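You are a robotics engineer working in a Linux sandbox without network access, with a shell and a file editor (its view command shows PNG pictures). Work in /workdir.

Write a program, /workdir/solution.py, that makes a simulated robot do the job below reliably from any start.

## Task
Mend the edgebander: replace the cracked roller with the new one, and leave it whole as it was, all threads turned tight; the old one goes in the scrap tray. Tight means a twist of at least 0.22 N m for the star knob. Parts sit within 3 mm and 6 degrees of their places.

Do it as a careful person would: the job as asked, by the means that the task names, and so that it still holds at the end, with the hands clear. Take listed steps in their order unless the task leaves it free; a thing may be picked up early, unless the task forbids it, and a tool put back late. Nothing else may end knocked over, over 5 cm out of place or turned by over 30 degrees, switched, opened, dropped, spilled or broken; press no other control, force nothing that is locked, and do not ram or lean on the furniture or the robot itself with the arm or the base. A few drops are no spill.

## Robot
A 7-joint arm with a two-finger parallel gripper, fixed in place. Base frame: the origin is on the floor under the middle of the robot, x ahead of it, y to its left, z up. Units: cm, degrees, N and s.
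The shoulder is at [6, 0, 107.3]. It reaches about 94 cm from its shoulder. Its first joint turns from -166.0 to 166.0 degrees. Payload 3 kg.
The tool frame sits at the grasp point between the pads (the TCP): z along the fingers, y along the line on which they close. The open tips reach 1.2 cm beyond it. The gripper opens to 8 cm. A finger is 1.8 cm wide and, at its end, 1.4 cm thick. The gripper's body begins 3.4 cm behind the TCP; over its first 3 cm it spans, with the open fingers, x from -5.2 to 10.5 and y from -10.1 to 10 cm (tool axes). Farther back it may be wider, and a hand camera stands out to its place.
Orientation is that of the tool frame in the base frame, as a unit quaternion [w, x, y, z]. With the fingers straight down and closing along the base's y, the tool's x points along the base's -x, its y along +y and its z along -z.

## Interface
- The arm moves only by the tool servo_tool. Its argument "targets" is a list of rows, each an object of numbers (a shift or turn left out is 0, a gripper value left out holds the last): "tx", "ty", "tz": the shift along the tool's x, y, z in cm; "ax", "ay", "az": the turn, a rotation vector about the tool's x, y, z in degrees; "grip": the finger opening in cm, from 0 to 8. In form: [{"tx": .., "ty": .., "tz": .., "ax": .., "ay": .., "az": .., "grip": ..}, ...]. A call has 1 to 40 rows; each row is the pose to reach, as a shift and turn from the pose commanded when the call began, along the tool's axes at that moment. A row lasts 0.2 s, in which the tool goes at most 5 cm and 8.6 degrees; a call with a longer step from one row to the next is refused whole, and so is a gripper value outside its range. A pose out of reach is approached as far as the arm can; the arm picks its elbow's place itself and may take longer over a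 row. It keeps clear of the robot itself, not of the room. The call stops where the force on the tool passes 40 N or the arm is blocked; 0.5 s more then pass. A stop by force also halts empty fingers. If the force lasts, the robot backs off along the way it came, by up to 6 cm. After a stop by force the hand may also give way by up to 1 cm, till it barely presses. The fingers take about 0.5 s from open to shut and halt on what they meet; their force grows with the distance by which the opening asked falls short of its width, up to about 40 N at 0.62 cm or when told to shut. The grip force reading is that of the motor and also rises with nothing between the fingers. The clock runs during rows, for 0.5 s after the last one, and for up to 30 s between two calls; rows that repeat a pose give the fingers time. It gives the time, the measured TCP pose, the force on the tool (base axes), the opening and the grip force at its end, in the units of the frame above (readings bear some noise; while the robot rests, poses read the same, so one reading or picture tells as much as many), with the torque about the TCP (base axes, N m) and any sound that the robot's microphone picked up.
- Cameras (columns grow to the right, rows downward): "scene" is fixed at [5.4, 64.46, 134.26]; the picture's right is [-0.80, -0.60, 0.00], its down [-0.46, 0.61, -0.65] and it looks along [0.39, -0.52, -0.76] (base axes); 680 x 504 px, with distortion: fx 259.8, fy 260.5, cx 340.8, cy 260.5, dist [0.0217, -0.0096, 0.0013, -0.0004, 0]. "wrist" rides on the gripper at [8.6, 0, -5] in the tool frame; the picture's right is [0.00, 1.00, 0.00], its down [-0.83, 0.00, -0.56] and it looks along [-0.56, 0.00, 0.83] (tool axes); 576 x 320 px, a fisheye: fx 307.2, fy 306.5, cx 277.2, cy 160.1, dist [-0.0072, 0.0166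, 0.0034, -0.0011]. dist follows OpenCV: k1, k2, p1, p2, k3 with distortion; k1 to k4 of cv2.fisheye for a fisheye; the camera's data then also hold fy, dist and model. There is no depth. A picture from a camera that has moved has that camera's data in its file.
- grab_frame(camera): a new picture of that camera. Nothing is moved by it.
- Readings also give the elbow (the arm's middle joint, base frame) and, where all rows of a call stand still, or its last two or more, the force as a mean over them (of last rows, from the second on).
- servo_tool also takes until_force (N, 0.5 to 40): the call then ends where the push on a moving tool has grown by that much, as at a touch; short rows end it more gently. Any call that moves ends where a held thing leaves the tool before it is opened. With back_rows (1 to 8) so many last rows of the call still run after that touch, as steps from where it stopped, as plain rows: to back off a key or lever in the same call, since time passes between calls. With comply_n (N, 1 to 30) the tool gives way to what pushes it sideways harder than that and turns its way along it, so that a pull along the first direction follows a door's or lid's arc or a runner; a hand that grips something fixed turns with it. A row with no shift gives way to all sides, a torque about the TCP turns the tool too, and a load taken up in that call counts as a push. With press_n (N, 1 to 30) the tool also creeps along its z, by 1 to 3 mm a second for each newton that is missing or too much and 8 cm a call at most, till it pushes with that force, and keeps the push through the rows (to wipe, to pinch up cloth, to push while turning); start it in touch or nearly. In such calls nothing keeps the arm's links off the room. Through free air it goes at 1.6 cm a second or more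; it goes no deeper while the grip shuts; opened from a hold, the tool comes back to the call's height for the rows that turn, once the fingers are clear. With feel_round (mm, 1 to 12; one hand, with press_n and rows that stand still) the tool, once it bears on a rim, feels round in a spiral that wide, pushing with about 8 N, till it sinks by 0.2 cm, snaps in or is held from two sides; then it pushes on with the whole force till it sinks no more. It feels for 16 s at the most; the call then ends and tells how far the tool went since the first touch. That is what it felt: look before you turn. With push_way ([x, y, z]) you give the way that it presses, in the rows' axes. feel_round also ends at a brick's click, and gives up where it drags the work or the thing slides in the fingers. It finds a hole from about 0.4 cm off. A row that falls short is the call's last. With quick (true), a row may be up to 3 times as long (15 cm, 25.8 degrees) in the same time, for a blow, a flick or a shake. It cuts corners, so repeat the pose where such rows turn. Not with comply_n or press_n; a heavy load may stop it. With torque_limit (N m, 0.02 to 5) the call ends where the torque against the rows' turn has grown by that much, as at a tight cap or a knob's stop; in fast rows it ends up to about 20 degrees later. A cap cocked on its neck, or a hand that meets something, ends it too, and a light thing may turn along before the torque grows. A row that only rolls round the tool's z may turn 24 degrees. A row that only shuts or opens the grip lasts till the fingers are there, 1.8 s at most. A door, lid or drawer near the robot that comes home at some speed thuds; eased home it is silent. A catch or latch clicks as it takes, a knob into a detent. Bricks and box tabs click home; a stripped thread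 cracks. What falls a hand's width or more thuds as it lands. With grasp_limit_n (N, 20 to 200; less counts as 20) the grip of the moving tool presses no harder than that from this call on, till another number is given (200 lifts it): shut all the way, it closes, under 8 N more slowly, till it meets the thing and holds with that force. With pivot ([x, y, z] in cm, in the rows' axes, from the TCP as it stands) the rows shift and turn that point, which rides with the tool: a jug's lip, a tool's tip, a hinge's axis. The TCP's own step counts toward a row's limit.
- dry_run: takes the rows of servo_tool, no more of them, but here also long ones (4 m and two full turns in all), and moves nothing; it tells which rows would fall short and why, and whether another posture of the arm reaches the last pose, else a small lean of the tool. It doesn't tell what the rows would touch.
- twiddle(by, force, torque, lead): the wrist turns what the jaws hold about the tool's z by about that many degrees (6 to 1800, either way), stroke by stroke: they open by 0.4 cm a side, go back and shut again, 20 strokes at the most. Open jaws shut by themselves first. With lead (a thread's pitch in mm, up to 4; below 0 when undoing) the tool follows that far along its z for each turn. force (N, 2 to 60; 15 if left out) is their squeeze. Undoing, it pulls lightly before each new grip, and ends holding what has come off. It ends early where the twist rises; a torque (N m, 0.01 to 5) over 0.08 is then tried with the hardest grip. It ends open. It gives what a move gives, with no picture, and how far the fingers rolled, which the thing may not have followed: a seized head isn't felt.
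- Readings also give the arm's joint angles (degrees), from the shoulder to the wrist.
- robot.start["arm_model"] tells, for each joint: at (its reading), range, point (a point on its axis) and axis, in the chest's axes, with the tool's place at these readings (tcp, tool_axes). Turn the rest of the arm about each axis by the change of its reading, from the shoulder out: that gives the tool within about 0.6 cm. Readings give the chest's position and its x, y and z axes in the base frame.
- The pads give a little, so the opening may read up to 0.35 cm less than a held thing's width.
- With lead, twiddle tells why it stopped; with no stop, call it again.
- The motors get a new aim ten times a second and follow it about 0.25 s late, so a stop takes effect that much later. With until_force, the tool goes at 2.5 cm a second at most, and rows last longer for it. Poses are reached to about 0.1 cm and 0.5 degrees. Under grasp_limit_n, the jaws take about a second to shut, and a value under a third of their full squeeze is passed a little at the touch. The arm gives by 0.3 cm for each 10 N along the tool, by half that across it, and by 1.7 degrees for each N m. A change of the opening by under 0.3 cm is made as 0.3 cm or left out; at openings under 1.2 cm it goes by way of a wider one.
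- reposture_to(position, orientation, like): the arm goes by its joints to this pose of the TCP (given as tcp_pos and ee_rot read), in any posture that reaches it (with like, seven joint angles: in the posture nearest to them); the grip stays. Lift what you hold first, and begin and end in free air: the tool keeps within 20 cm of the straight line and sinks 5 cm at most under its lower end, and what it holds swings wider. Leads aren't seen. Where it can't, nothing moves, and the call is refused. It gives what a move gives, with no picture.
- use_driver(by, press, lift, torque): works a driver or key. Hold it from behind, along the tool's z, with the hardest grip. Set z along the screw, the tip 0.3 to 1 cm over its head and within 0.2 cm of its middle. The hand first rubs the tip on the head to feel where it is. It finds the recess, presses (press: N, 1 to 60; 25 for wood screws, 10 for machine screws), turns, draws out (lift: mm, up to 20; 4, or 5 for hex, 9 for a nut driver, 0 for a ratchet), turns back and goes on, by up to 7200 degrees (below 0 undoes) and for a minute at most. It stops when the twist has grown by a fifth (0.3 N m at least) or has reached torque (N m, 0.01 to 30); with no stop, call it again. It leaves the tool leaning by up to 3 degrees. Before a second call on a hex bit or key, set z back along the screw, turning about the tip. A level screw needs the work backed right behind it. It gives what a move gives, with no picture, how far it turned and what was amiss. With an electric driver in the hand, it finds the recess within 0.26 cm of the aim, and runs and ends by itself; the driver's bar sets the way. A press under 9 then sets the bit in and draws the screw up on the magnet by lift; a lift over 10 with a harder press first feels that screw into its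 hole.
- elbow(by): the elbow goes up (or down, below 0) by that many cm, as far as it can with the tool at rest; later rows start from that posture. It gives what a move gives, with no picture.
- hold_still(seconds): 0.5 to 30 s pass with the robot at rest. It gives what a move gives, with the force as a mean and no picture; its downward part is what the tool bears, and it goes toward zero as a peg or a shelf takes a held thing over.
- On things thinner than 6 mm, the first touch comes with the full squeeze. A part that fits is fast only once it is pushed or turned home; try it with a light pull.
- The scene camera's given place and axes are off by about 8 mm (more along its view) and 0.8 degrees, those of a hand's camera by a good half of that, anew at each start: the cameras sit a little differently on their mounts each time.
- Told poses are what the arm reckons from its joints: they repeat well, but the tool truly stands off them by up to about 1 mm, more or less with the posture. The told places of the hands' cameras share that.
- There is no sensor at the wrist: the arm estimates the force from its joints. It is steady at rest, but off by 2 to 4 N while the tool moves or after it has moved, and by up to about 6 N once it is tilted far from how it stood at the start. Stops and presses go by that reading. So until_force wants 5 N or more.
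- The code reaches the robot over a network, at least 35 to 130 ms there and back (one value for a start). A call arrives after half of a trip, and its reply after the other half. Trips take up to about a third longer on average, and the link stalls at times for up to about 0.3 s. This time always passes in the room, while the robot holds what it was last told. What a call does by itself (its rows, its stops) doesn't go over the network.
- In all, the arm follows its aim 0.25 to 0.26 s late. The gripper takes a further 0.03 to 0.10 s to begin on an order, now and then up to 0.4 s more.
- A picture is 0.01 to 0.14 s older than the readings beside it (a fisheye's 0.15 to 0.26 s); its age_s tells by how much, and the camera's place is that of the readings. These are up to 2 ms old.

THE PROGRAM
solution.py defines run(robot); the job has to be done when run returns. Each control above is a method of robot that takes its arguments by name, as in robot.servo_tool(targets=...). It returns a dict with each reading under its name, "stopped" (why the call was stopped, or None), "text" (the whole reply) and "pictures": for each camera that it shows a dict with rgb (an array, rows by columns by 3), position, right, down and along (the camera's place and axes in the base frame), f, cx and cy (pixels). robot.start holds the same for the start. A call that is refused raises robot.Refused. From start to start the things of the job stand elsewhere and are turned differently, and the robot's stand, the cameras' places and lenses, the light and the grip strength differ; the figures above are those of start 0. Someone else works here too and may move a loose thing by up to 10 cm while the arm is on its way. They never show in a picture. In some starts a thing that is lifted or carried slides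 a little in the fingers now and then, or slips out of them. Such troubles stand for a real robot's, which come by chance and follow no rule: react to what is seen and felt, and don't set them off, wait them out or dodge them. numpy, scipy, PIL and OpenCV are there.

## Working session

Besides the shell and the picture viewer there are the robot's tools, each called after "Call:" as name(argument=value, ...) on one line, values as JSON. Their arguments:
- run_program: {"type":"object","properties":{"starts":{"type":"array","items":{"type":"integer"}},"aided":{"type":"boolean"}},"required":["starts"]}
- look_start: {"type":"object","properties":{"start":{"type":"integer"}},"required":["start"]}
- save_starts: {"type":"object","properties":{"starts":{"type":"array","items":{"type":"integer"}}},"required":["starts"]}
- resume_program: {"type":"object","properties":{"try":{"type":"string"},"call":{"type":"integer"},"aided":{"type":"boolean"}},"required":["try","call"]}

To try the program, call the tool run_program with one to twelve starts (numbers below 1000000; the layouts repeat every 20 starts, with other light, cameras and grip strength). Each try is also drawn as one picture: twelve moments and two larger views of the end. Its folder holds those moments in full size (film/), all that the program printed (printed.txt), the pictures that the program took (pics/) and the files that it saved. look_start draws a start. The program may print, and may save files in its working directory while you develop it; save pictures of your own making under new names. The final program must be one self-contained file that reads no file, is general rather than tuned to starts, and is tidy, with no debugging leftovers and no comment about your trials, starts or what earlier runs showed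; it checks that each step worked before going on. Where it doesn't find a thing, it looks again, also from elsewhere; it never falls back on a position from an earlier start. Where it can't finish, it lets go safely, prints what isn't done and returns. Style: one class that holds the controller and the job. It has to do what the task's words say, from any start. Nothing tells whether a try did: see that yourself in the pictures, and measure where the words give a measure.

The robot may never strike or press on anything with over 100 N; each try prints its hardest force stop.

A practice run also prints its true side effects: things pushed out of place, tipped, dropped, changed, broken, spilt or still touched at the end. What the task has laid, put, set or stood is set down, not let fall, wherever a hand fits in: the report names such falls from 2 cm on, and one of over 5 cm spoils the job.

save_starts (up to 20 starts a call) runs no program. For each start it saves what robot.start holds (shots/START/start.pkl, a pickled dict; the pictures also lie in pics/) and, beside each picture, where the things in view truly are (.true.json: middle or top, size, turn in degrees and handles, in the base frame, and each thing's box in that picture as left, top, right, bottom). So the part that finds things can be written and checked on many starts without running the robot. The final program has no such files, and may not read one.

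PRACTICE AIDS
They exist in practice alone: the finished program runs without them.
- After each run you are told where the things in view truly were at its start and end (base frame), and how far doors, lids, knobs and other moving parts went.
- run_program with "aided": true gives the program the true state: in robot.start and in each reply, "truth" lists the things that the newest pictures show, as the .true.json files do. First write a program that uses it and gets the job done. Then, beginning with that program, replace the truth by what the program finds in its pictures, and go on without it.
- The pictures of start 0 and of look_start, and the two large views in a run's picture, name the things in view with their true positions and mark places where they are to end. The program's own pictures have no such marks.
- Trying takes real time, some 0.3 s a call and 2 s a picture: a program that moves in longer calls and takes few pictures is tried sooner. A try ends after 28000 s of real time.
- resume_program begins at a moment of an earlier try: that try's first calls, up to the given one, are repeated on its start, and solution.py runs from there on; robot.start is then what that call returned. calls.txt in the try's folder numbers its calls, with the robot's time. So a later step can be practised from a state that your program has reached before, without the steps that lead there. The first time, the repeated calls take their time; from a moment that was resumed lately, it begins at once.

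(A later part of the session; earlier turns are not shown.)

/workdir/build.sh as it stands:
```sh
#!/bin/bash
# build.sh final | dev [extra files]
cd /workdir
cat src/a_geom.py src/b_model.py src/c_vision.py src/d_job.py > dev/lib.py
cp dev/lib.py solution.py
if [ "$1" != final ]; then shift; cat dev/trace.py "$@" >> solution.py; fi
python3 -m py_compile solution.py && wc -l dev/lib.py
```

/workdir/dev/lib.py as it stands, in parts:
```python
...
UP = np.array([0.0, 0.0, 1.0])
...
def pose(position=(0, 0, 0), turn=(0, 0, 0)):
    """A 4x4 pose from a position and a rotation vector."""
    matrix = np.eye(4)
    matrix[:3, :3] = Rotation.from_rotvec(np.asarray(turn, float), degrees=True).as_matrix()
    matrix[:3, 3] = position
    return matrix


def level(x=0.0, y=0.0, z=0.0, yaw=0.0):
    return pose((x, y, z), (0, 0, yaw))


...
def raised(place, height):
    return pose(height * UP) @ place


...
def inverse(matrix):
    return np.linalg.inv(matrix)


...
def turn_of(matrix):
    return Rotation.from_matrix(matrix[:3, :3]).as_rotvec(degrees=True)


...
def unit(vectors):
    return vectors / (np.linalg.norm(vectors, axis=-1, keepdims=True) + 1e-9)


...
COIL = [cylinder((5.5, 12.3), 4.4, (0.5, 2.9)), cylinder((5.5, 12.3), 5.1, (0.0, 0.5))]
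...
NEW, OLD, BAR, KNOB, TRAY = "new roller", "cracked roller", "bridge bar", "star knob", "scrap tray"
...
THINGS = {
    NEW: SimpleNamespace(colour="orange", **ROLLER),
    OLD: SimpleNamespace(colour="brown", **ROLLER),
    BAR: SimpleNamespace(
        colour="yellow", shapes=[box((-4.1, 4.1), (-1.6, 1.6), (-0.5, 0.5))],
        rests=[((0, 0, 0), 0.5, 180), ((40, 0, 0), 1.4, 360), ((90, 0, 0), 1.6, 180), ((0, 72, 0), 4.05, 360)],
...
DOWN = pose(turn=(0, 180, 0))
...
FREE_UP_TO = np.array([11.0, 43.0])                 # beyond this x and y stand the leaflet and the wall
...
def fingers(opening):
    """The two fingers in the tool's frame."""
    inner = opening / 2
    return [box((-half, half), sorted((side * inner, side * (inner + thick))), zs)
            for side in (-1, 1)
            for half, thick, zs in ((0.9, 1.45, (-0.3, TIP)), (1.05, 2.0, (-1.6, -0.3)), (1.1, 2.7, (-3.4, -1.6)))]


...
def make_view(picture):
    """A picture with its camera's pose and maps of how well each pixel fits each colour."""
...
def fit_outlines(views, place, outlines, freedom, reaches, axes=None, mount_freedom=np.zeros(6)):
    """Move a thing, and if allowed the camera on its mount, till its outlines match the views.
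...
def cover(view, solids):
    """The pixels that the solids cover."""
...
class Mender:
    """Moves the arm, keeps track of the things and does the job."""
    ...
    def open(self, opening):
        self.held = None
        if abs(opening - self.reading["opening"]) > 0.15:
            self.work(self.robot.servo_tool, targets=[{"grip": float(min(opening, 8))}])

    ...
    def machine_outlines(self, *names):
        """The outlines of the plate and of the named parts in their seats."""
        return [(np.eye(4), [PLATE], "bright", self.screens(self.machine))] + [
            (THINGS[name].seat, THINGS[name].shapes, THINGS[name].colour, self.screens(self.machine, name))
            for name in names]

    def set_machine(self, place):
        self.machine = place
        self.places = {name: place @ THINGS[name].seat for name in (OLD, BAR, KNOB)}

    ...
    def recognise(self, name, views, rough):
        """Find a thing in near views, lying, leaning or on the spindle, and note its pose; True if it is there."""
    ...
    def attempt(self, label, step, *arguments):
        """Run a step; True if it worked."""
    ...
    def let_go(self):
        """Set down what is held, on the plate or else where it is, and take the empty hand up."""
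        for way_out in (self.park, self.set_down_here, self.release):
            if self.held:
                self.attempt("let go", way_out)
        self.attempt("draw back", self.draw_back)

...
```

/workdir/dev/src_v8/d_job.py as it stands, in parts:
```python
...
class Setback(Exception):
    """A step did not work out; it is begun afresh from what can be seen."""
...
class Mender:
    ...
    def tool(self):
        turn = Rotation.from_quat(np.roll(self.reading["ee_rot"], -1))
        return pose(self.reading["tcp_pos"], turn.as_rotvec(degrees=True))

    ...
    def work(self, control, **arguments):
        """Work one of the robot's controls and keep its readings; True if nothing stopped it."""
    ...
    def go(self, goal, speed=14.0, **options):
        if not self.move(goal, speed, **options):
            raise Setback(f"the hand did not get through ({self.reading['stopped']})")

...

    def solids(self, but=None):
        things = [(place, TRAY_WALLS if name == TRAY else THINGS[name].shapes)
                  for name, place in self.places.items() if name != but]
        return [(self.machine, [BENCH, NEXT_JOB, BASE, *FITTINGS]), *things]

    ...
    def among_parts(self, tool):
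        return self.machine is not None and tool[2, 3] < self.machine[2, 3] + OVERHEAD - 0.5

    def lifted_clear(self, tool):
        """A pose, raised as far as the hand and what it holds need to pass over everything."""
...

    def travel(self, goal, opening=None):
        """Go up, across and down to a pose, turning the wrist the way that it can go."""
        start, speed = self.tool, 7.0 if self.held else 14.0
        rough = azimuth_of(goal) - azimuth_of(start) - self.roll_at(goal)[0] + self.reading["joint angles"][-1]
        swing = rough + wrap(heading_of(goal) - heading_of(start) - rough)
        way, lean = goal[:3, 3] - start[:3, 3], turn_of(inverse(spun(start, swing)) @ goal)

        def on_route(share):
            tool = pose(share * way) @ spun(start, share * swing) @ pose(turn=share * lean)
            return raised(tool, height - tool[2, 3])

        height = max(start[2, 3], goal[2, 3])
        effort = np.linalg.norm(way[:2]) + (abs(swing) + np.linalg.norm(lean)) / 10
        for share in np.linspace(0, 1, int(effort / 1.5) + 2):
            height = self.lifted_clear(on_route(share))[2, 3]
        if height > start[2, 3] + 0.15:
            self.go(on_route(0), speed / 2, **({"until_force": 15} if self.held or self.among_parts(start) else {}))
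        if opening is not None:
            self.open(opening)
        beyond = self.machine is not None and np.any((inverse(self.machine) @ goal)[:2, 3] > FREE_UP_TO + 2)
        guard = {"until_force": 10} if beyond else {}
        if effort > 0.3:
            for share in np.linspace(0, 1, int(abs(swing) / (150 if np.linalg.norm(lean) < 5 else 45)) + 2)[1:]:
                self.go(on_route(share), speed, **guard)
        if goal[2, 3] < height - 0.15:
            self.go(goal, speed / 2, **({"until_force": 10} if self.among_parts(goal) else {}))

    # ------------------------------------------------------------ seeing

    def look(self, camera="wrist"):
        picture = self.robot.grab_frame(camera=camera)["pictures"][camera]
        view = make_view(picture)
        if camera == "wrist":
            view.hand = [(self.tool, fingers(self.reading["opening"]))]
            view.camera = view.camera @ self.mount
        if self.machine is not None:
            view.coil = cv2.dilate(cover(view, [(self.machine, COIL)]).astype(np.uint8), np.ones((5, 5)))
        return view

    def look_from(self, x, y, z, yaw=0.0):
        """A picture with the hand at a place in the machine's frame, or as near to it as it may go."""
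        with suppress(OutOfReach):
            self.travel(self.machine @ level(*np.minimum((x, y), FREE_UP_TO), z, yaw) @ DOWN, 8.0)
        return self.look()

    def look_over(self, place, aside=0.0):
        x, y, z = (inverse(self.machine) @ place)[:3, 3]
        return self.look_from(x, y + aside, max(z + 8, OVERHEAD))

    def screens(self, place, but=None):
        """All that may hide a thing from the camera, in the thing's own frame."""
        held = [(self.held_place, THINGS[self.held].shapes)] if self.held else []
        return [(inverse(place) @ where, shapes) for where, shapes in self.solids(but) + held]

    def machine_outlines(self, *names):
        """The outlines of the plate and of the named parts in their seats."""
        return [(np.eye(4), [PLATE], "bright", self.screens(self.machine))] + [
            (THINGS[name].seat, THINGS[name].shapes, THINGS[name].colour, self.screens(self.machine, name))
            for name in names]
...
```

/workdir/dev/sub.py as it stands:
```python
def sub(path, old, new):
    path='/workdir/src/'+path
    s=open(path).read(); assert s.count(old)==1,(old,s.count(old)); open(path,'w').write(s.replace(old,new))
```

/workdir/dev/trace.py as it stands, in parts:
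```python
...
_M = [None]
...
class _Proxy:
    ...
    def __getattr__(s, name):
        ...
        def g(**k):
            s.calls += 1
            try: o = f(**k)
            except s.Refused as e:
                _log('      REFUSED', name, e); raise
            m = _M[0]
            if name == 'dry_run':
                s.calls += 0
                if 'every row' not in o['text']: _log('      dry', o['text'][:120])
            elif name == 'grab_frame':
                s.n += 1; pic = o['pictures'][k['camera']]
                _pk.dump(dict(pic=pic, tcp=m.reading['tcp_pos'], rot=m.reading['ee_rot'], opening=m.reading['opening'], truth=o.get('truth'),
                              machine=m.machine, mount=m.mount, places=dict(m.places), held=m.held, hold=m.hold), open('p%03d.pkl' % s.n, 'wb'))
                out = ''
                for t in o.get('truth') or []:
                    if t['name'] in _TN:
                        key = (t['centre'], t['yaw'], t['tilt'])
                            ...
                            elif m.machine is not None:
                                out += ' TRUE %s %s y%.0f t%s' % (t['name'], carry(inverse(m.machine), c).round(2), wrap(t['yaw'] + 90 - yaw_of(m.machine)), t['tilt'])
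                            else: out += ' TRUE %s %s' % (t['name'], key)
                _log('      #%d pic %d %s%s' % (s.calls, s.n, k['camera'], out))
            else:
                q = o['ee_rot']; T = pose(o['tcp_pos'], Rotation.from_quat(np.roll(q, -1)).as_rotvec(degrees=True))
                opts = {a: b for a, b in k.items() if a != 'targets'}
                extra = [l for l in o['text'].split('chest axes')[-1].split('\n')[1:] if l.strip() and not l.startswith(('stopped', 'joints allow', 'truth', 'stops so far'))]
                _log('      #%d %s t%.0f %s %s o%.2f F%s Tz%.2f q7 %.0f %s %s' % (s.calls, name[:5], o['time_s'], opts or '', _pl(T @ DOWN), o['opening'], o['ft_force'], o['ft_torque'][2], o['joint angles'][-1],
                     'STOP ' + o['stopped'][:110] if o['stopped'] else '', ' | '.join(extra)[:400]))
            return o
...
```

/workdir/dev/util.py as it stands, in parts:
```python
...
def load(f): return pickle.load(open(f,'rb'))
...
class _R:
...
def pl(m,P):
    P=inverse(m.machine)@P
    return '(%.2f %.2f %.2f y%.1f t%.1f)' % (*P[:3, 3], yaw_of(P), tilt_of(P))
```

View /tmp/g.png

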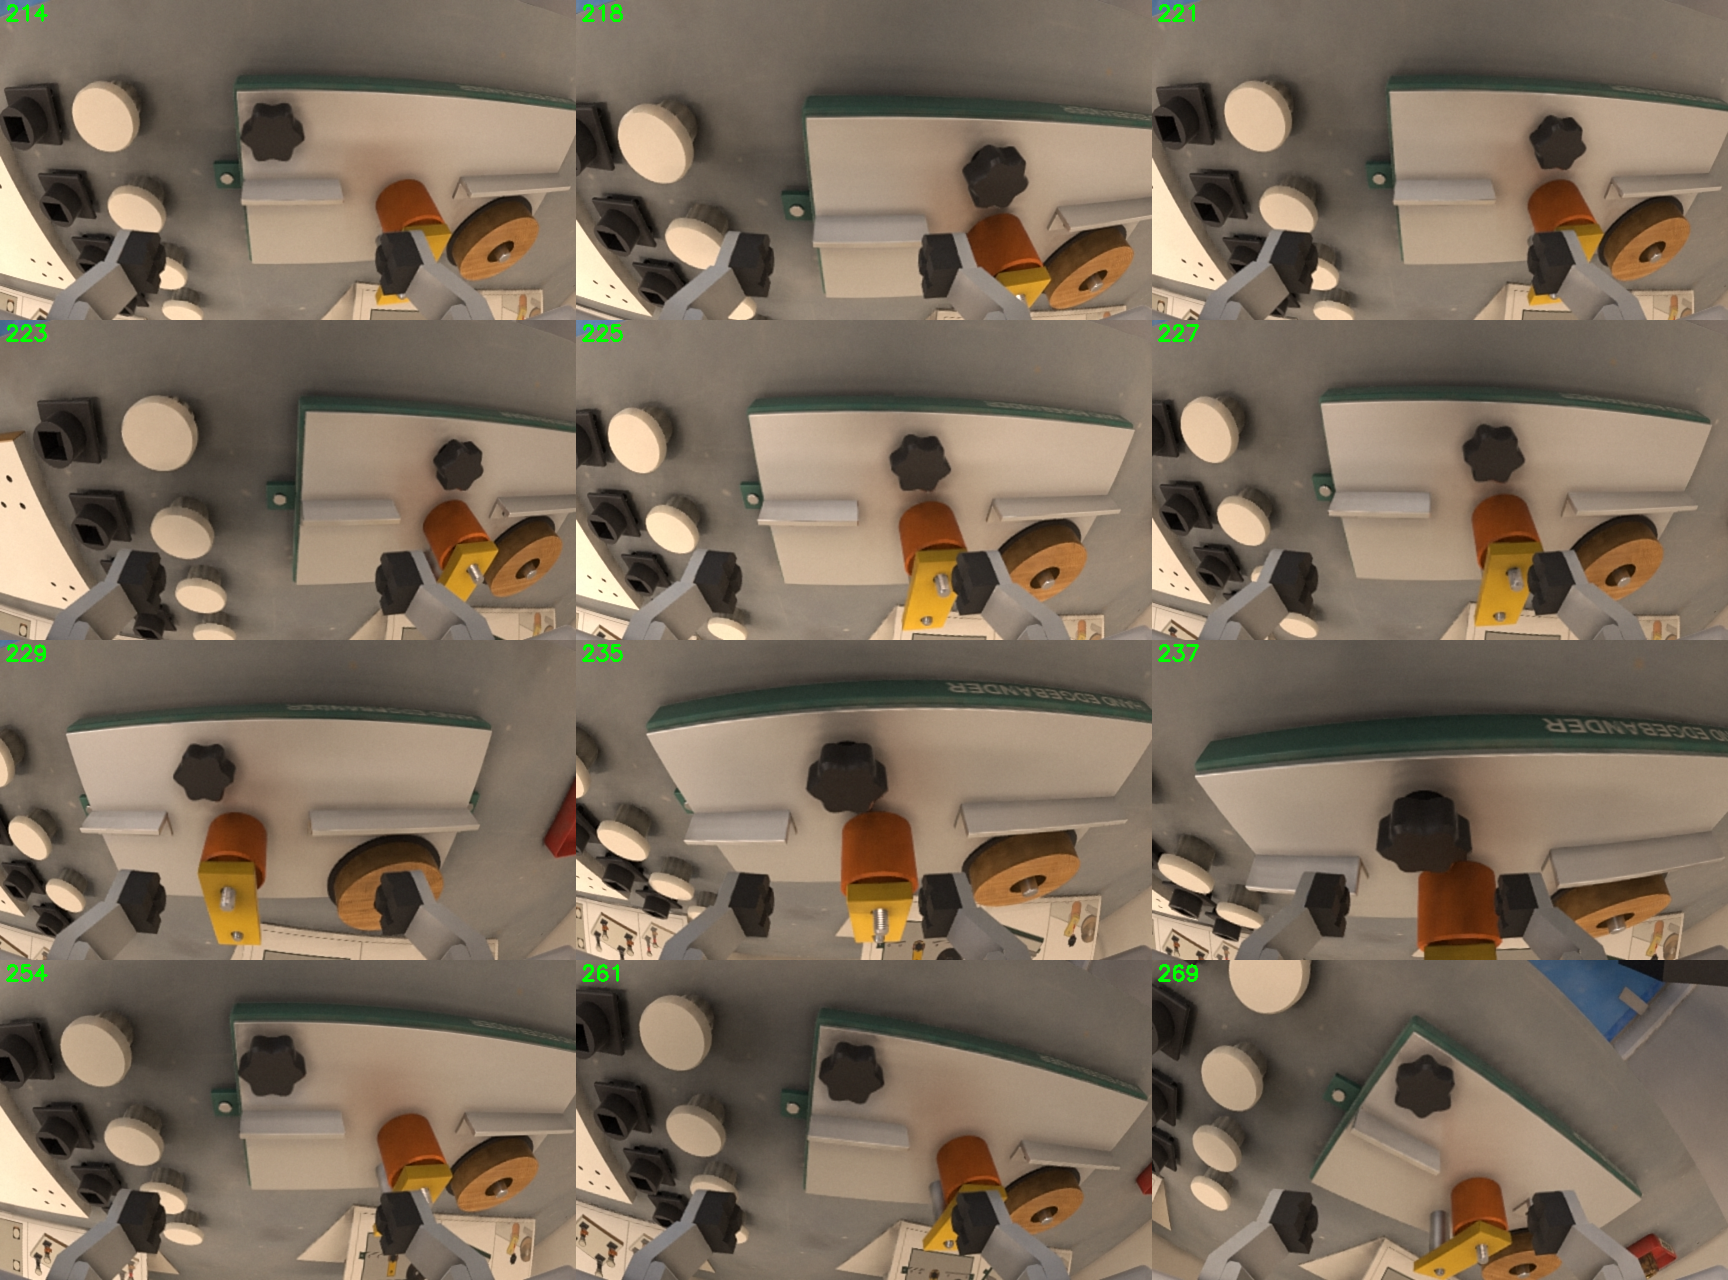

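```bash
cd /workdir && cat > dev/offline.py <<'E'
"Rebuild the Mender's state from the plain pictures of a try."
import json, sys
sys.path.insert(0,'/workdir/dev')
from util import *
CAM=np.eye(4); CAM[:3,3]=(8.6,0,-5)
CAM[:3,:3]=Rotation.from_matrix(np.column_stack([(0,1,0),(-0.829,0,-0.559),(-0.559,0,0.829)])).as_matrix()
def picture(run,n):
    d=json.load(open(f'/workdir/runs/{run}/pics/{n:03d}_wrist.json')); d['rgb']=cv2.imread(f'/workdir/runs/{run}/pics/{n:03d}_wrist.png')[:,:,::-1].copy(); return d
def view(m,run,n,opening=8):
    p=picture(run,n); v=make_view(p); v.raw=p['rgb']; T=v.camera@inverse(CAM)
    m.reading=dict(m.reading,tcp_pos=T[:3,3],ee_rot=np.roll(Rotation.from_matrix(T[:3,:3]).as_quat(),1),opening=opening)
    v.hand=[(T,fingers(opening))]; v.camera=v.camera@m.mount
    v.coil=cv2.dilate(cover(v,[(m.machine,COIL)]).astype(np.uint8),np.ones((5,5)))
    return v
def mender(run,survey,machine):
    import util
    m=Mender(util._R()); m.set_machine(machine)
    views=[view(m,run,n) for n in survey]
    place,m.mount,match=fit_outlines(views,machine,m.machine_outlines(BAR,KNOB),[1,1,0,0,0,3],(20,14,8,4,3,2.5),mount_freedom=[0.4,0.4,0.6,0.6,0.6,0.6])
    m.set_machine(place); print('survey',match,place[:3,3].round(2),m.mount[:3,3].round(2),turn_of(m.mount).round(2))
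    return m
E
cat > /tmp/t.py <<'E'
import sys; sys.path.insert(0,'/workdir/dev')
from offline import *
run='102_start613471'
m=mender(run,(8,12,15,17,20,24),level(31.5,37.2,76.4,45))
m.places={NEW:m.machine@THINGS[NEW].seat,BAR:m.machine@THINGS[BAR].seat}
old=m.measure
def meas(*a):
    r=old(*a)
    if r[0]>0.3: print('   %.2f'%r[0],pl(m,a[2]),'->',pl(m,r[1]),'free' if len(a)>3 else '')
    return r
m.measure=meas
rough=m.machine@level(-6.2,-9.5,1.15)
for pair in ((223,225),(227,229)):
    vs=[view(m,run,n) for n in pair]
    print(pair,m.recognise(KNOB,vs,rough),pl(m,m.places[KNOB])); rough=m.places.pop(KNOB)
E
python /tmp/t.py
```

```text
survey 0.919 [31.42 37.1  76.4 ] [ 0.3   0.46 -0.53] [-0.17 -0.03  0.17]
   1.00 (-5.61 -1.31 1.15 y-35.2 t0.0) -> (-5.59 -1.29 1.17 y-33.5 t0.0) 
   0.59 (-5.25 -0.84 1.15 y144.8 t180.0) -> (-5.23 -1.10 1.17 y146.7 t180.0) 
   0.59 (-5.25 -0.85 1.15 y144.8 t180.0) -> (-5.23 -1.10 1.17 y146.7 t180.0) 
   0.62 (-5.49 -1.29 1.56 y-145.2 t90.0) -> (-5.50 -1.27 1.56 y-153.1 t90.0) 
   1.00 (-5.61 -1.31 1.15 y-25.2 t0.0) -> (-5.59 -1.29 1.17 y-33.4 t0.0) 
   0.62 (-5.50 -1.29 1.56 y-145.2 t90.0) -> (-5.50 -1.27 1.56 y-153.0 t90.0) 
   0.59 (-5.17 -1.14 1.15 y144.8 t180.0) -> (-5.23 -1.10 1.17 y146.7 t180.0) 
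   1.00 (-5.59 -1.32 1.15 y-35.2 t0.0) -> (-5.59 -1.29 1.17 y-33.5 t0.0) 
   0.54 (-5.90 -1.43 1.56 y14.8 t90.0) -> (-5.83 -1.48 1.55 y23.2 t90.0) 
   0.69 (-5.47 -1.20 1.46 y-145.2 t58.0) -> (-5.40 -1.22 1.44 y-153.7 t58.0) 
   1.00 (-5.24 -1.19 1.15 y-25.2 t0.0) -> (-5.59 -1.29 1.17 y-33.4 t0.0) 
   0.60 (-4.83 -1.02 1.15 y164.8 t180.0) -> (-5.23 -1.10 1.17 y147.2 t180.0) 
(223, 225) True (-5.59 -1.29 1.17 y-33.5 t0.0)
   1.00 (-5.59 -1.29 1.17 y-33.5 t0.0) -> (-5.60 -1.31 1.17 y-33.4 t0.0) 
   0.54 (-5.23 -1.14 1.15 y144.8 t180.0) -> (-5.25 -1.17 1.18 y146.9 t180.0) 
   1.00 (-5.59 -1.30 1.15 y-35.2 t0.0) -> (-5.60 -1.31 1.16 y-33.4 t0.0) 
   0.66 (-5.47 -1.17 1.46 y-145.2 t58.0) -> (-5.40 -1.20 1.44 y-152.7 t58.0) 
   0.48 (-5.87 -1.45 1.56 y34.8 t90.0) -> (-5.77 -1.35 1.54 y28.1 t90.0) 
   0.41 (-5.76 -1.65 1.56 y74.8 t90.0) -> (-5.76 -1.59 1.57 y64.6 t90.0) 
   0.36 (-5.66 -1.52 1.46 y94.8 t58.0) -> (-5.53 -1.53 1.46 y89.9 t58.0) 
   0.52 (-5.22 -1.48 1.15 y144.8 t180.0) -> (-5.27 -1.52 1.17 y146.4 t180.0) 
   1.00 (-5.61 -1.26 1.15 y-35.2 t0.0) -> (-5.60 -1.31 1.16 y-33.4 t0.0) 
   1.00 (-5.60 -1.30 1.15 y-35.2 t0.0) -> (-5.60 -1.31 1.16 y-33.4 t0.0) 
   0.61 (-5.45 -1.31 1.46 y154.8 t58.0) -> (-5.40 -1.44 1.44 y146.1 t58.0) 
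   0.49 (-5.88 -1.14 1.56 y-25.2 t90.0) -> (-5.86 -1.22 1.56 y-10.9 t90.0) 
   0.52 (-5.23 -1.44 1.15 y144.8 t180.0) -> (-5.27 -1.52 1.17 y146.4 t180.0) 
(227, 229) True (-5.60 -1.31 1.17 y-33.4 t0.0)
```

```bash
cd /workdir && cat > /tmp/t2.py <<'E'
import sys; sys.path.insert(0,'/workdir/dev')
from offline import *
run='102_start613471'
m=mender(run,(8,12,15,17,20,24),level(31.5,37.2,76.4,45))
r=lambda a:'np.array(%s)'%np.round(a,7).tolist()
open('/workdir/dev/res613.py','w').write(f'''
def run(robot):
    m = Mender(_Proxy(robot)); _M[0] = m
    m.machine, m.mount = {r(m.machine)}, {r(m.mount)}
    m.places = {{NEW: m.machine @ THINGS[NEW].seat, BAR: m.machine @ THINGS[BAR].seat, KNOB: m.machine @ level(-5.6, -1.3, 1.15, -33.4),
                TRAY: level(3.5, 65.8, 75.4, 45), OLD: level(3.5, 65.8, 76.5, 45)}}
    print(robot.start["joint angles"])
    for k in range(3):
        if m.attempt("knob", m.pick_square, KNOB): print("HELD SQUARE after", k + 1); break
        m.let_go()
''')
E
python /tmp/t2.py; sed -i "s/q7 %.0f %s %s' % (s.calls/q %s %s %s' % (s.calls/; s/o\['joint angles'\]\[-1\],/[round(a) for a in o['joint angles']],/; s/_log('      dry', o\['text'\]\[:120\])/_log('      dry', o['text'][:330])/" dev/trace.py; ./build.sh dev dev/res613.py; python - <<'E'
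import pickle
d=pickle.load(open('/workdir/shots/0/start.pkl','rb')); print(d['arm_model']['range'], d['joint angles'])
E
```

```text
survey 0.919 [31.42 37.1  76.4 ] [ 0.3   0.46 -0.53] [-0.17 -0.03  0.17]
1254 dev/lib.py
[[-164.0, 164.0], [-99.0, 99.0], [-164.0, 164.0], [6.0, 174.0], [-164.0, 164.0], [-33.0, 179.0], [-209.0, 119.0]] [23.5, -37.4, -1.1, 148.8, -0.6, 68.6, 22.8]
```

Call:
resume_program(try="102_start613471", call=203)

```text
start 613471: the program ran to its end; ended at 680 s after 174 calls; force stops 0; side effects: none; picture: runs/103_start613471/film.png
truly, at the start (base frame, cm): roller middle [-0.5, 56.4, 76.1], turned 128.0 degrees; bridge bar middle [33.3, 39.0, 81.6], turned -45.0 degrees; star knob middle [31.5, 37.2, 83.2], turned -45.0 degrees; cracked roller middle [31.5, 37.2, 78.9], turned -45.0 degrees; scrap top [3.5, 65.8, 74.4], turned -45.0 degrees; edgebander leaflet middle [41.2, 70.5, 87.3], turned -62.0 degrees; screw foot middle [47.2, 23.5, 75.6], turned -45.0 degrees; screw foot middle [53.2, 29.5, 75.6], turned -45.0 degrees; screw foot middle [41.2, 17.5, 75.6], turned -45.0 degrees; screw foot middle [59.3, 35.5, 75.6], turned -45.0 degrees
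truly, at the end (base frame, cm): roller middle [31.5, 37.2, 78.9], turned 128.0 degrees; bridge bar middle [33.3, 38.9, 81.6], turned -45.0 degrees; star knob middle [33.9, 25.8, 77.5], turned 105.0 degrees; cracked roller middle [3.5, 65.8, 76.5], turned -45.0 degrees; scrap top [3.5, 65.8, 74.4], turned -45.0 degrees; screw foot middle [41.2, 17.5, 75.6], turned -45.0 degrees; screw foot middle [47.2, 23.5, 75.6], turned -45.0 degrees; screw foot middle [53.2, 29.5, 75.6], turned -45.0 degrees; leg socket middle [47.2, 11.5, 75.7], turned -51.0 degrees; leg socket middle [53.2, 17.5, 75.7], turned -47.0 degrees; leg socket middle [59.2, 23.5, 75.7], turned -43.0 degrees; screw foot middle [59.3, 35.5, 75.6], turned -45.0 degrees; leg socket middle [65.2, 29.6, 75.7], turned -39.0 degrees; cupboard floor middle [71.5, 5.7, 74.9], turned -45.0 degrees
[-52.1, 5.2, 110.7, 156.2, -11.4, 25.6, 24.1]
Setback in the step 'knob': the arm does not reach.
Setback in the step 'draw back': the arm does not reach.
Setback in the step 'knob': the arm does not reach.
Setback in the step 'draw back': the arm does not reach.
Setback in the step 'knob': the star knob does not stand up.
```

```bash
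cd /workdir && grep -v -E "measure|pic " runs/103_start613471/log.txt | sed -E 's/F\[[^]]*\] Tz[-0-9.]+ //; s/STOP stopped in row [0-9]+: the force on the tool changed.*/TOUCH/' | cut -c1-390 | sed -n 1,52p
```

```text
pick [star knob]
find [star knob]
      #1 servo t487  (-5.62 -1.35 11.07 y0.1 t0.1) o7.99 q [-60, 8, 111, 157, -16, 26, 21]  
   plan_grasp [(-5.56 -1.31 2.10 y-3.3 t15.0) 5.40]
      #4 servo t489  (-5.62 -1.34 11.07 y0.1 t0.1) o5.40 q [-60, 8, 111, 157, -16, 26, 21]  
      #5 servo t490  (-5.56 -1.35 11.02 y-3.4 t14.7) o5.40 q [-76, 5, 123, 163, -46, 8, 50]  
      #6 servo t493 {'until_force': 10} (-5.47 -1.29 7.65 y-3.3 t15.1) o5.40 q [-83, -6, 135, 164, -22, -4, 33]  
      #8 servo t495 {'until_force': 8} (-5.56 -1.28 4.57 y-3.3 t15.1) o5.40 q [-96, -14, 148, 163, -22, -11, 34]  
      #10 servo t498 {'until_force': 8} (-5.51 -1.37 2.15 y-3.3 t15.1) o5.40 q [-99, -20, 152, 162, -23, -15, 36]  
      #11 servo t500  (-5.49 -1.34 2.13 y-3.4 t15.1) o3.04 q [-101, -20, 153, 161, -24, -16, 36]  
      #12 servo t501 {'until_force': 15} (-5.48 -1.34 3.12 y-3.4 t15.0) o3.04 q [-100, -18, 152, 162, -24, -14, 36]  
park []
set_down [(-6.20 -9.50 1.15 y-29.9 t0.5)]
      #14 servo t503 {'until_force': 15} (-5.45 -1.34 3.62 y-3.2 t15.2) o3.04 q [-100, -16, 151, 162, -24, -13, 36]  
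      #15 servo t505  (-6.26 -9.53 3.69 y0.1 t14.9) o3.04 q [-115, -16, 148, 162, -45, -16, 35]  
      #16 servo t508 {'until_force': 6.0} (-6.21 -9.51 2.13 y0.1 t14.9) o3.04 q [-114, -21, 148, 161, -43, -19, 35] TOUCH
      #17 servo t509  (-6.21 -9.51 2.13 y0.1 t14.9) o4.25 q [-114, -21, 148, 161, -43, -19, 35]  
      #18 servo t511  (-6.16 -9.52 5.09 y0.1 t14.9) o4.25 q [-118, -12, 151, 162, -48, -12, 37]  
pick [star knob]
find [star knob]
      #19 servo t515 {'until_force': 15} (-6.13 -9.55 11.06 y0.1 t14.9) o4.25 q [-73, -24, 101, 146, -113, -29, 107]  
      #20 servo t516  (-6.13 -9.56 11.06 y0.1 t14.9) o7.99 q [-73, -24, 101, 146, -113, -29, 107]  
      #21 servo t517  (-6.25 -9.50 10.89 y-0.1 t10.4) o7.99 q [-78, -26, 108, 141, -123, -33, 119]  
      dry would fall short: row 1 (row 1: joint 6, 7 at its end (1 is at the shoulder); short by 2.1 cm and 3.0 degrees; another posture of the arm reaches the last pose)
      dry would fall short: row 1 (row 1: joint 6, 7 at its end (1 is at the shoulder); short by 2.1 cm and 3.0 degrees; another posture of the arm reaches the last pose)
   plan_grasp [(-6.26 -9.59 1.97 y30.1 t0.0) 5.40]
      #26 servo t519  (-6.24 -9.51 10.89 y0.1 t10.4) o5.40 q [-78, -26, 108, 141, -123, -33, 119]  
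      #27 servo t520  (-6.40 -9.64 10.78 y9.0 t8.1) o5.40 q [-85, -24, 116, 138, -132, -33, 119]  
SETBACK in pick : the arm does not reach
let_go []
      #28 servo t521 {'until_force': 15} (-6.52 -9.72 11.38 y9.5 t8.5) o5.40 q [-84, -23, 114, 138, -134, -32, 119]  
pick [star knob]
find [star knob]
      #29 servo t522  (-6.52 -9.72 11.37 y9.5 t8.4) o7.99 q [-84, -23, 114, 138, -134, -32, 119]  
      #30 servo t523  (-6.55 -9.71 11.28 y9.0 t8.4) o7.99 q [-84, -23, 114, 138, -133, -32, 119]  
      dry would fall short: row 1 (row 1: joint 6, 7 at its end (1 is at the shoulder); short by 1.0 cm and 2.0 degrees; another posture of the arm reaches the last pose)
      dry would fall short: row 1 (row 1: joint 6, 7 at its end (1 is at the shoulder); short by 1.0 cm and 2.0 degrees; another posture of the arm reaches the last pose)
   plan_grasp [(-6.26 -9.58 1.95 y-179.7 t0.0) 5.40]
      #35 servo t525  (-6.55 -9.70 11.29 y9.0 t8.4) o5.40 q [-84, -23, 114, 138, -133, -32, 119]  
      #36 servo t528  (-6.45 -9.69 11.27 y51.9 t6.5) o5.40 q [-119, -17, 153, 131, -156, -33, 98]  
      #37 servo t529  (-6.59 -9.66 11.26 y60.2 t6.2) o5.40 q [-128, -16, 163, 130, -161, -33, 95]  
SETBACK in pick : the arm does not reach
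let_go []
      #38 servo t530 {'until_force': 15} (-6.78 -9.65 11.51 y60.2 t6.2) o5.40 q [-127, -16, 163, 131, -161, -33, 96]  
pick [star knob]
find [star knob]
      #39 servo t531  (-6.78 -9.64 11.51 y60.2 t6.2) o7.99 q [-127, -16, 163, 131, -161, -33, 96]  
      #40 servo t533  (-6.67 -9.63 11.44 y37.7 t4.1) o7.99 q [-116, -16, 153, 130, -162, -33, 120]  
      dry would fall short: row 1 (row 1: joint 6, 7 at its end (1 is at the shoulder); short by 0.8 cm and 4.0 degrees; another posture of the arm reaches the last pose)
      dry would fall short: row 1 (row 1: joint 6, 7 at its end (1 is at the shoulder); short by 0.8 cm and 4.0 degrees; another posture of the arm reaches the last pose)
      dry would fall short: row 1 (row 1: joint 3 at its end (1 is at the shoulder); short by 1.6 cm and 6.0 degrees; another posture of the arm reaches the last pose)
      dry would fall short: row 1 (row 1: joint 3 at its end (1 is at the shoulder); short by 1.6 cm and 6.0 degrees; another posture of the arm reaches the last pose)
```

```bash
cd /workdir/dev && python - <<'E'
import pickle
print(list(pickle.load(open('/workdir/shots/0/start.pkl','rb')).keys()))
for s in (0,1,4,8,11,14):
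    d=pickle.load(open(f'/workdir/shots/{s}/start.pkl','rb')); print(s,d['tcp_pos'],d['ee_rot'],d['joint angles'],d['chest position'])
from sub import sub
sub('d_job.py','''    def solids(self, but=None):
''','''    def cramped(self):
        """Whether the wrist has folded over backwards or a rolling joint is wound up close to its stop."""
        angles, stops = np.array(self.reading["joint angles"]), np.array(self.robot.start["arm_model"]["range"])[:, 1]
        return angles[5] < 0 or np.any((stops - np.abs(angles))[:5:2] < 12)

    def unwind(self):
        """Swing the empty hand up from the shoulder, then go by the joints to the posture that the arm began in."""
        start, chest = self.robot.start, np.array(self.reading["chest position"])
        swing = 25 * unit(np.cross(self.tool[:3, 3] - chest, UP))
        with suppress(OutOfReach):
            self.go(pose(chest, swing) @ pose(-chest) @ self.tool, 2.5, until_force=10)
        self.work(self.robot.reposture_to, position=start["tcp_pos"], orientation=start["ee_rot"],
                  like=start["joint angles"])

    def solids(self, but=None):
''')
sub('d_job.py','''        with suppress(OutOfReach):
            self.travel(self.machine @ level(*np.minimum((x, y), FREE_UP_TO), z, yaw) @ DOWN, 8.0)
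        return self.look()
''','''        for may_unwind in (True, False):
            with suppress(OutOfReach):
                self.travel(self.machine @ level(*np.minimum((x, y), FREE_UP_TO), z, yaw) @ DOWN, 8.0)
            if not (may_unwind and self.cramped()):
                return self.look()
            self.unwind()
''')
E
cd /workdir && python - <<'E'
import pickle
d=pickle.load(open('/workdir/shots/11/start.pkl','rb'))
s=open('dev/res613.py').read()
s=s.replace('''    print(robot.start["joint angles"])
''','''    print(robot.start["joint angles"])
    m.reading = dict(robot.start)
    robot.start.update(%r)
''' % {k:d[k] for k in ('tcp_pos','ee_rot','joint angles')}).replace('level(-5.6, -1.3, 1.15, -33.4)','(level(-5.6, -1.3, 1.15, -33.4) if robot.start["time_s"] < 500 else level(-6.2, -9.5, 1.15, -30))')
open('dev/res613.py','w').write(s)
E
./build.sh dev dev/res613.py; grep -n -E "^(2[3-9][0-9]|3[0-3][0-9]) .*grab" runs/102_start613471/calls.txt | cut -d: -f2 | tr '\n' ';'
```

```text
['stopped', 'text', 'time_s', 'tcp_pos', 'ee_rot', 'ft_force', 'ft_torque', 'opening', 'finger_force', 'joint angles', 'elbow', 'chest position', 'chest axes', 'pictures', 'arm_model']
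0 [38.31, 13.25, 110.37] [-0.001, -0.001, 1.0, 0.0] [23.5, -37.4, -1.1, 148.8, -0.6, 68.6, 22.8] [0.0, -0.02, 107.31]
1 [38.52, 23.56, 111.87] [0.0, 0.0, 1.0, 0.0] [34.5, -27.7, 1.2, 139.4, 0.6, 68.3, 35.4] [0.0, 0.0, 107.3]
4 [35.82, -32.71, 109.08] [0.0, 0.001, 1.0, 0.0] [3.8, -28.2, -46.2, 135.1, -21.8, 66.8, -29.8] [0.0, 0.01, 107.28]
8 [50.82, -1.77, 111.33] [0.0, 0.0, 1.0, 0.001] [-0.7, -18.9, -1.4, 132.6, -0.4, 66.4, -1.9] [-0.01, 0.0, 107.3]
11 [30.32, 44.94, 105.78] [0.0, 0.0, 1.0, 0.0] [59.7, -5.4, 1.8, 126.9, 0.2, 58.5, 61.4] [0.01, -0.01, 107.32]
14 [6.26, 53.6, 112.8] [0.001, -0.002, 1.0, -0.001] [73.4, -4.1, 15.9, 114.7, 1.1, 69.4, 88.6] [-0.0, 0.0, 107.29]
1271 dev/lib.py
233 526.7 s grab_frame;241 535.8 s grab_frame;255 542.3 s grab_frame;257 544.6 s grab_frame;272 568.5 s grab_frame;277 574.3 s grab_frame;279 576.6 s grab_frame;293 599.0 s grab_frame;300 604.1 s grab_frame;302 606.5 s grab_frame;314 624.7 s grab_frame;321 629.7 s grab_frame;323 632.2 s grab_frame;338 654.0 s grab_frame;
```

Call:
resume_program(try="102_start613471", call=203)

```text
start 613471: the program ran to its end; ended at 546 s after 38 calls; force stops 0; side effects: eb knob is still touched; picture: runs/104_start613471/film.png
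truly, at the start (base frame, cm): roller middle [-0.5, 56.4, 76.1], turned 128.0 degrees; bridge bar middle [33.3, 39.0, 81.6], turned -45.0 degrees; star knob middle [31.5, 37.2, 83.2], turned -45.0 degrees; cracked roller middle [31.5, 37.2, 78.9], turned -45.0 degrees; scrap top [3.5, 65.8, 74.4], turned -45.0 degrees; edgebander leaflet middle [41.2, 70.5, 87.3], turned -62.0 degrees; screw foot middle [47.2, 23.5, 75.6], turned -45.0 degrees; screw foot middle [53.2, 29.5, 75.6], turned -45.0 degrees; screw foot middle [41.2, 17.5, 75.6], turned -45.0 degrees; screw foot middle [59.3, 35.5, 75.6], turned -45.0 degrees
truly, at the end (base frame, cm): roller middle [31.5, 37.2, 78.9], turned 128.0 degrees; bridge bar middle [33.3, 38.9, 81.6], turned -45.0 degrees; star knob middle [33.9, 26.0, 78.5], turned 165.0 degrees; cracked roller middle [3.5, 65.8, 76.5], turned -45.0 degrees; scrap top [3.5, 65.8, 74.4], turned -45.0 degrees; screw foot middle [41.2, 17.5, 75.6], turned -45.0 degrees; screw foot middle [47.2, 23.5, 75.6], turned -45.0 degrees; screw foot middle [53.2, 29.5, 75.6], turned -45.0 degrees; leg socket middle [47.2, 11.5, 75.7], turned -51.0 degrees; leg socket middle [53.2, 17.5, 75.7], turned -47.0 degrees; leg socket middle [59.2, 23.5, 75.7], turned -43.0 degrees; screw foot middle [59.3, 35.5, 75.6], turned -45.0 degrees; leg socket middle [65.2, 29.6, 75.7], turned -39.0 degrees; cupboard floor middle [71.5, 5.7, 74.9], turned -45.0 degrees; edgebander leaflet middle [41.2, 70.5, 87.3], turned -62.0 degrees
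[-52.1, 5.2, 110.7, 156.2, -11.4, 25.6, 24.1]
HELD SQUARE after 1
```

```bash
cd /workdir && cat > dev/sl.sh <<'E'
#!/bin/bash
grep -v -E "measure|pic " /workdir/runs/$1/log.txt | sed -E 's/F\[[^]]*\] Tz[-0-9.]+ //; s/STOP stopped in row [0-9]+: the force on the tool changed.*/TOUCH/; s/\(1 is at the shoulder\)//; s/.until_force.: /uf/' | cut -c1-${3:-200} | sed -n "$2"
E
chmod +x dev/sl.sh; dev/sl.sh 104_start613471 19,36p 330
```

```text
pick [star knob]
find [star knob]
      #19 servo t514 {uf15} (-6.20 -9.45 11.00 y-0.1 t14.7) o4.25 q [-77, -20, 106, 145, -120, -26, 113]  
      #20 servo t515  (-6.20 -9.45 11.00 y-0.1 t14.7) o7.99 q [-77, -20, 106, 145, -120, -26, 113]  
      #21 servo t516  (-6.25 -9.54 10.91 y-0.1 t10.3) o7.99 q [-78, -26, 107, 141, -123, -33, 118]  
      #22 servo t520 {uf10} (-4.57 -9.88 18.81 y0.3 t21.3) o7.99 q [-49, -23, 76, 143, -124, -32, 119]  
      #23 repos t525 {'position': [30.32, 44.94, 105.78], 'orientation': [0.0, 0.0, 1.0, 0.0], 'like': [59.7, -5.4, 1.8, 126.9, 0.2, 58.5, 61.4]} (4.75 6.32 29.32 y-45.0 t0.2) o7.99 q [58, -6, 3, 127, 0, 58, 61]  
      #24 servo t527  (-6.23 -9.47 29.47 y-0.3 t0.2) o7.99 q [56, -30, -12, 149, -7, 60, 4]  
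      #25 servo t531  (-6.23 -9.53 10.98 y-0.0 t0.1) o7.99 q [58, -5, -16, 160, -4, 25, 0]  
   plan_grasp [(-6.31 -9.54 1.96 y-0.3 t0.0) 5.40]
      #28 servo t532  (-6.23 -9.53 10.99 y-0.0 t0.1) o5.40 q [58, -5, -16, 160, -4, 25, 0]  
      #29 servo t534 {uf10} (-6.34 -9.58 7.46 y-0.4 t0.2) o5.40 q [59, 2, -15, 160, 2, 18, -3]  
      #31 servo t537 {uf8} (-6.23 -9.55 4.46 y-0.4 t0.2) o5.40 q [57, 9, -12, 159, 8, 13, -7]  
      #33 servo t540 {uf8} (-6.30 -9.48 1.93 y0.1 t0.5) o5.40 q [56, 14, -9, 158, 15, 8, -13]  
      #34 servo t541  (-6.29 -9.60 1.93 y-0.4 t0.4) o5.40 q [54, 14, -8, 158, 16, 8, -14]  
      #35 servo t542  (-6.30 -9.57 2.05 y-0.4 t0.2) o5.40 q [56, 14, -9, 158, 15, 9, -13]  
      #36 servo t543  (-6.30 -9.60 1.93 y-0.4 t0.2) o5.40 q [56, 14, -9, 158, 15, 8, -13]  
      #37 servo t545  (-6.30 -9.60 1.93 y-0.4 t0.2) o3.04 q [56, 14, -9, 158, 15, 8, -13]  
```

```bash
cd /workdir/dev && python - <<'E'
from sub import sub
sub('d_job.py','''        for may_unwind in (True, False):
            with suppress(OutOfReach):
                self.travel(self.machine @ level(*np.minimum((x, y), FREE_UP_TO), z, yaw) @ DOWN, 8.0)
            if not (may_unwind and self.cramped()):
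                return self.look()
            self.unwind()
''','''        with suppress(OutOfReach):
            self.travel(self.machine @ level(*np.minimum((x, y), FREE_UP_TO), z, yaw) @ DOWN, 8.0)
        return self.look()
''')
s=open('/workdir/src/d_job.py').read()
a=s.index('    def cramped(self):'); b=s.index('    def solids(self, but=None):')
s=s[:a]+s[b:]
open('/workdir/src/d_job.py','w').write(s)
sub('d_job.py','''    def travel(self, goal, opening=None):
''','''    def take_route(self, goal, opening):
''')
sub('d_job.py','''            self.go(goal, speed / 2, **({"until_force": 10} if self.among_parts(goal) else {}))
''','''            self.go(goal, speed / 2, **({"until_force": 10} if self.among_parts(goal) else {}))

    def cramped(self):
        """Whether the wrist has folded over backwards or a rolling joint is wound up close to its stop."""
        angles, stops = np.array(self.reading["joint angles"]), np.array(self.robot.start["arm_model"]["range"])[:, 1]
        return angles[5] < 0 or np.any((stops - np.abs(angles))[:5:2] < 12)

    def unwind(self):
        """Lift the hand, swing it up from the shoulder and go by the joints to the posture that the arm began in."""
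        start, chest = self.robot.start, np.array(self.reading["chest position"])
        with suppress(OutOfReach):
            self.go(self.lifted_clear(self.tool), 2.5, until_force=15)
        for _ in range(3):
            swing = 8 * unit(np.cross(self.tool[:3, 3] - chest, UP))
            with suppress(OutOfReach):
                self.go(pose(chest, swing) @ pose(-chest) @ self.tool, 2.5, until_force=10)
        if self.among_parts(raised(self.tool, -4)):
            raise Setback("the arm has no room to unwind")
        self.work(self.robot.reposture_to, position=start["tcp_pos"], orientation=start["ee_rot"],
                  like=start["joint angles"])

    def travel(self, goal, opening=None):
        """Take the route to a pose; an arm that gets cramped on the way is unwound and sets out again."""
        try:
            self.take_route(goal, opening)
            if self.among_parts(goal) or not self.cramped():
                return
        except OutOfReach:
            if not self.cramped():
                raise
        self.unwind()
        self.take_route(goal, opening)
''')
E
cd /workdir; sed -i 's/opts = {a: b for a, b in k.items() if a != .targets.}/opts = {a: b for a, b in k.items() if a not in ("targets", "position", "orientation", "like")}/' dev/trace.py; ./build.sh dev dev/res613.py
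```

```text
1285 dev/lib.py
```

Call:
resume_program(try="102_start613471", call=233)

```text
start 613471: the program ran to its end; ended at 563 s after 21 calls; force stops 0; side effects: eb knob is still touched; picture: runs/105_start613471/film.png
truly, at the start (base frame, cm): roller middle [-0.5, 56.4, 76.1], turned 128.0 degrees; bridge bar middle [33.3, 39.0, 81.6], turned -45.0 degrees; star knob middle [31.5, 37.2, 83.2], turned -45.0 degrees; cracked roller middle [31.5, 37.2, 78.9], turned -45.0 degrees; scrap top [3.5, 65.8, 74.4], turned -45.0 degrees; edgebander leaflet middle [41.2, 70.5, 87.3], turned -62.0 degrees; screw foot middle [47.2, 23.5, 75.6], turned -45.0 degrees; screw foot middle [53.2, 29.5, 75.6], turned -45.0 degrees; screw foot middle [41.2, 17.5, 75.6], turned -45.0 degrees; screw foot middle [59.3, 35.5, 75.6], turned -45.0 degrees
truly, at the end (base frame, cm): roller middle [31.5, 37.2, 78.9], turned 128.0 degrees; bridge bar middle [33.3, 38.9, 81.6], turned -45.0 degrees; star knob middle [33.8, 25.9, 78.5], turned 165.0 degrees; cracked roller middle [3.5, 65.8, 76.5], turned -45.0 degrees; scrap top [3.5, 65.8, 74.4], turned -45.0 degrees; screw foot middle [41.2, 17.5, 75.6], turned -45.0 degrees; screw foot middle [47.2, 23.5, 75.6], turned -45.0 degrees; leg socket middle [47.2, 11.5, 75.7], turned -51.0 degrees; screw foot middle [53.2, 29.5, 75.6], turned -45.0 degrees; leg socket middle [53.2, 17.5, 75.7], turned -47.0 degrees; leg socket middle [59.2, 23.5, 75.7], turned -43.0 degrees; screw foot middle [59.3, 35.5, 75.6], turned -45.0 degrees; leg socket middle [65.2, 29.6, 75.7], turned -39.0 degrees; cupboard floor middle [71.5, 5.7, 74.9], turned -45.0 degrees; edgebander leaflet middle [41.2, 70.5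, 87.3], turned -62.0 degrees
[-84.0, -23.7, 114.4, 137.5, -132.7, -33.0, 119.1]
HELD SQUARE after 1
```

Call:
resume_program(try="102_start613471", call=241)

```text
start 613471: the program ran to its end; ended at 572 s after 21 calls; force stops 0; side effects: eb knob is still touched; picture: runs/106_start613471/film.png
truly, at the start (base frame, cm): roller middle [-0.5, 56.4, 76.1], turned 128.0 degrees; bridge bar middle [33.3, 39.0, 81.6], turned -45.0 degrees; star knob middle [31.5, 37.2, 83.2], turned -45.0 degrees; cracked roller middle [31.5, 37.2, 78.9], turned -45.0 degrees; scrap top [3.5, 65.8, 74.4], turned -45.0 degrees; edgebander leaflet middle [41.2, 70.5, 87.3], turned -62.0 degrees; screw foot middle [47.2, 23.5, 75.6], turned -45.0 degrees; screw foot middle [53.2, 29.5, 75.6], turned -45.0 degrees; screw foot middle [41.2, 17.5, 75.6], turned -45.0 degrees; screw foot middle [59.3, 35.5, 75.6], turned -45.0 degrees
truly, at the end (base frame, cm): roller middle [31.5, 37.2, 78.9], turned 128.0 degrees; bridge bar middle [33.3, 38.9, 81.6], turned -45.0 degrees; star knob middle [33.9, 25.9, 78.5], turned 165.0 degrees; cracked roller middle [3.5, 65.8, 76.5], turned -45.0 degrees; scrap top [3.5, 65.8, 74.4], turned -45.0 degrees; screw foot middle [41.2, 17.5, 75.6], turned -45.0 degrees; screw foot middle [47.2, 23.5, 75.6], turned -45.0 degrees; leg socket middle [47.2, 11.5, 75.7], turned -51.0 degrees; screw foot middle [53.2, 29.5, 75.6], turned -45.0 degrees; leg socket middle [53.2, 17.5, 75.7], turned -47.0 degrees; leg socket middle [59.2, 23.5, 75.7], turned -43.0 degrees; screw foot middle [59.3, 35.5, 75.6], turned -45.0 degrees; leg socket middle [65.2, 29.6, 75.7], turned -39.0 degrees; cupboard floor middle [71.5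, 5.7, 74.9], turned -45.0 degrees; edgebander leaflet middle [41.2, 70.5, 87.3], turned -62.0 degrees
[-112.9, -17.6, 149.3, 130.4, -159.5, -32.8, 119.9]
HELD SQUARE after 1
```

Call:
resume_program(try="102_start613471", call=338)

```text
start 613471: the program ran to its end; ended at 688 s after 19 calls; force stops 0; side effects: eb knob is still touched; picture: runs/107_start613471/film.png
truly, at the start (base frame, cm): roller middle [-0.5, 56.4, 76.1], turned 128.0 degrees; bridge bar middle [33.3, 39.0, 81.6], turned -45.0 degrees; star knob middle [31.5, 37.2, 83.2], turned -45.0 degrees; cracked roller middle [31.5, 37.2, 78.9], turned -45.0 degrees; scrap top [3.5, 65.8, 74.4], turned -45.0 degrees; edgebander leaflet middle [41.2, 70.5, 87.3], turned -62.0 degrees; screw foot middle [47.2, 23.5, 75.6], turned -45.0 degrees; screw foot middle [53.2, 29.5, 75.6], turned -45.0 degrees; screw foot middle [41.2, 17.5, 75.6], turned -45.0 degrees; screw foot middle [59.3, 35.5, 75.6], turned -45.0 degrees
truly, at the end (base frame, cm): roller middle [31.5, 37.2, 78.9], turned 128.0 degrees; bridge bar middle [33.3, 38.9, 81.6], turned -45.0 degrees; star knob middle [33.9, 25.8, 78.6], turned 105.0 degrees; cracked roller middle [3.5, 65.8, 76.5], turned -45.0 degrees; scrap top [3.5, 65.8, 74.4], turned -45.0 degrees; screw foot middle [41.2, 17.5, 75.6], turned -45.0 degrees; screw foot middle [47.2, 23.5, 75.6], turned -45.0 degrees; leg socket middle [47.2, 11.5, 75.7], turned -51.0 degrees; screw foot middle [53.2, 29.5, 75.6], turned -45.0 degrees; leg socket middle [53.2, 17.5, 75.7], turned -47.0 degrees; leg socket middle [59.2, 23.5, 75.7], turned -43.0 degrees; screw foot middle [59.3, 35.5, 75.6], turned -45.0 degrees; leg socket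 middle [65.2, 29.6, 75.7], turned -39.0 degrees; cupboard floor middle [71.5, 5.7, 74.9], turned -45.0 degrees; edgebander leaflet middle [41.2, 70.5, 87.3], turned -62.0 degrees
[-78.7, -26.1, 107.7, 140.8, -123.7, -32.9, 119.0]
HELD SQUARE after 1
```

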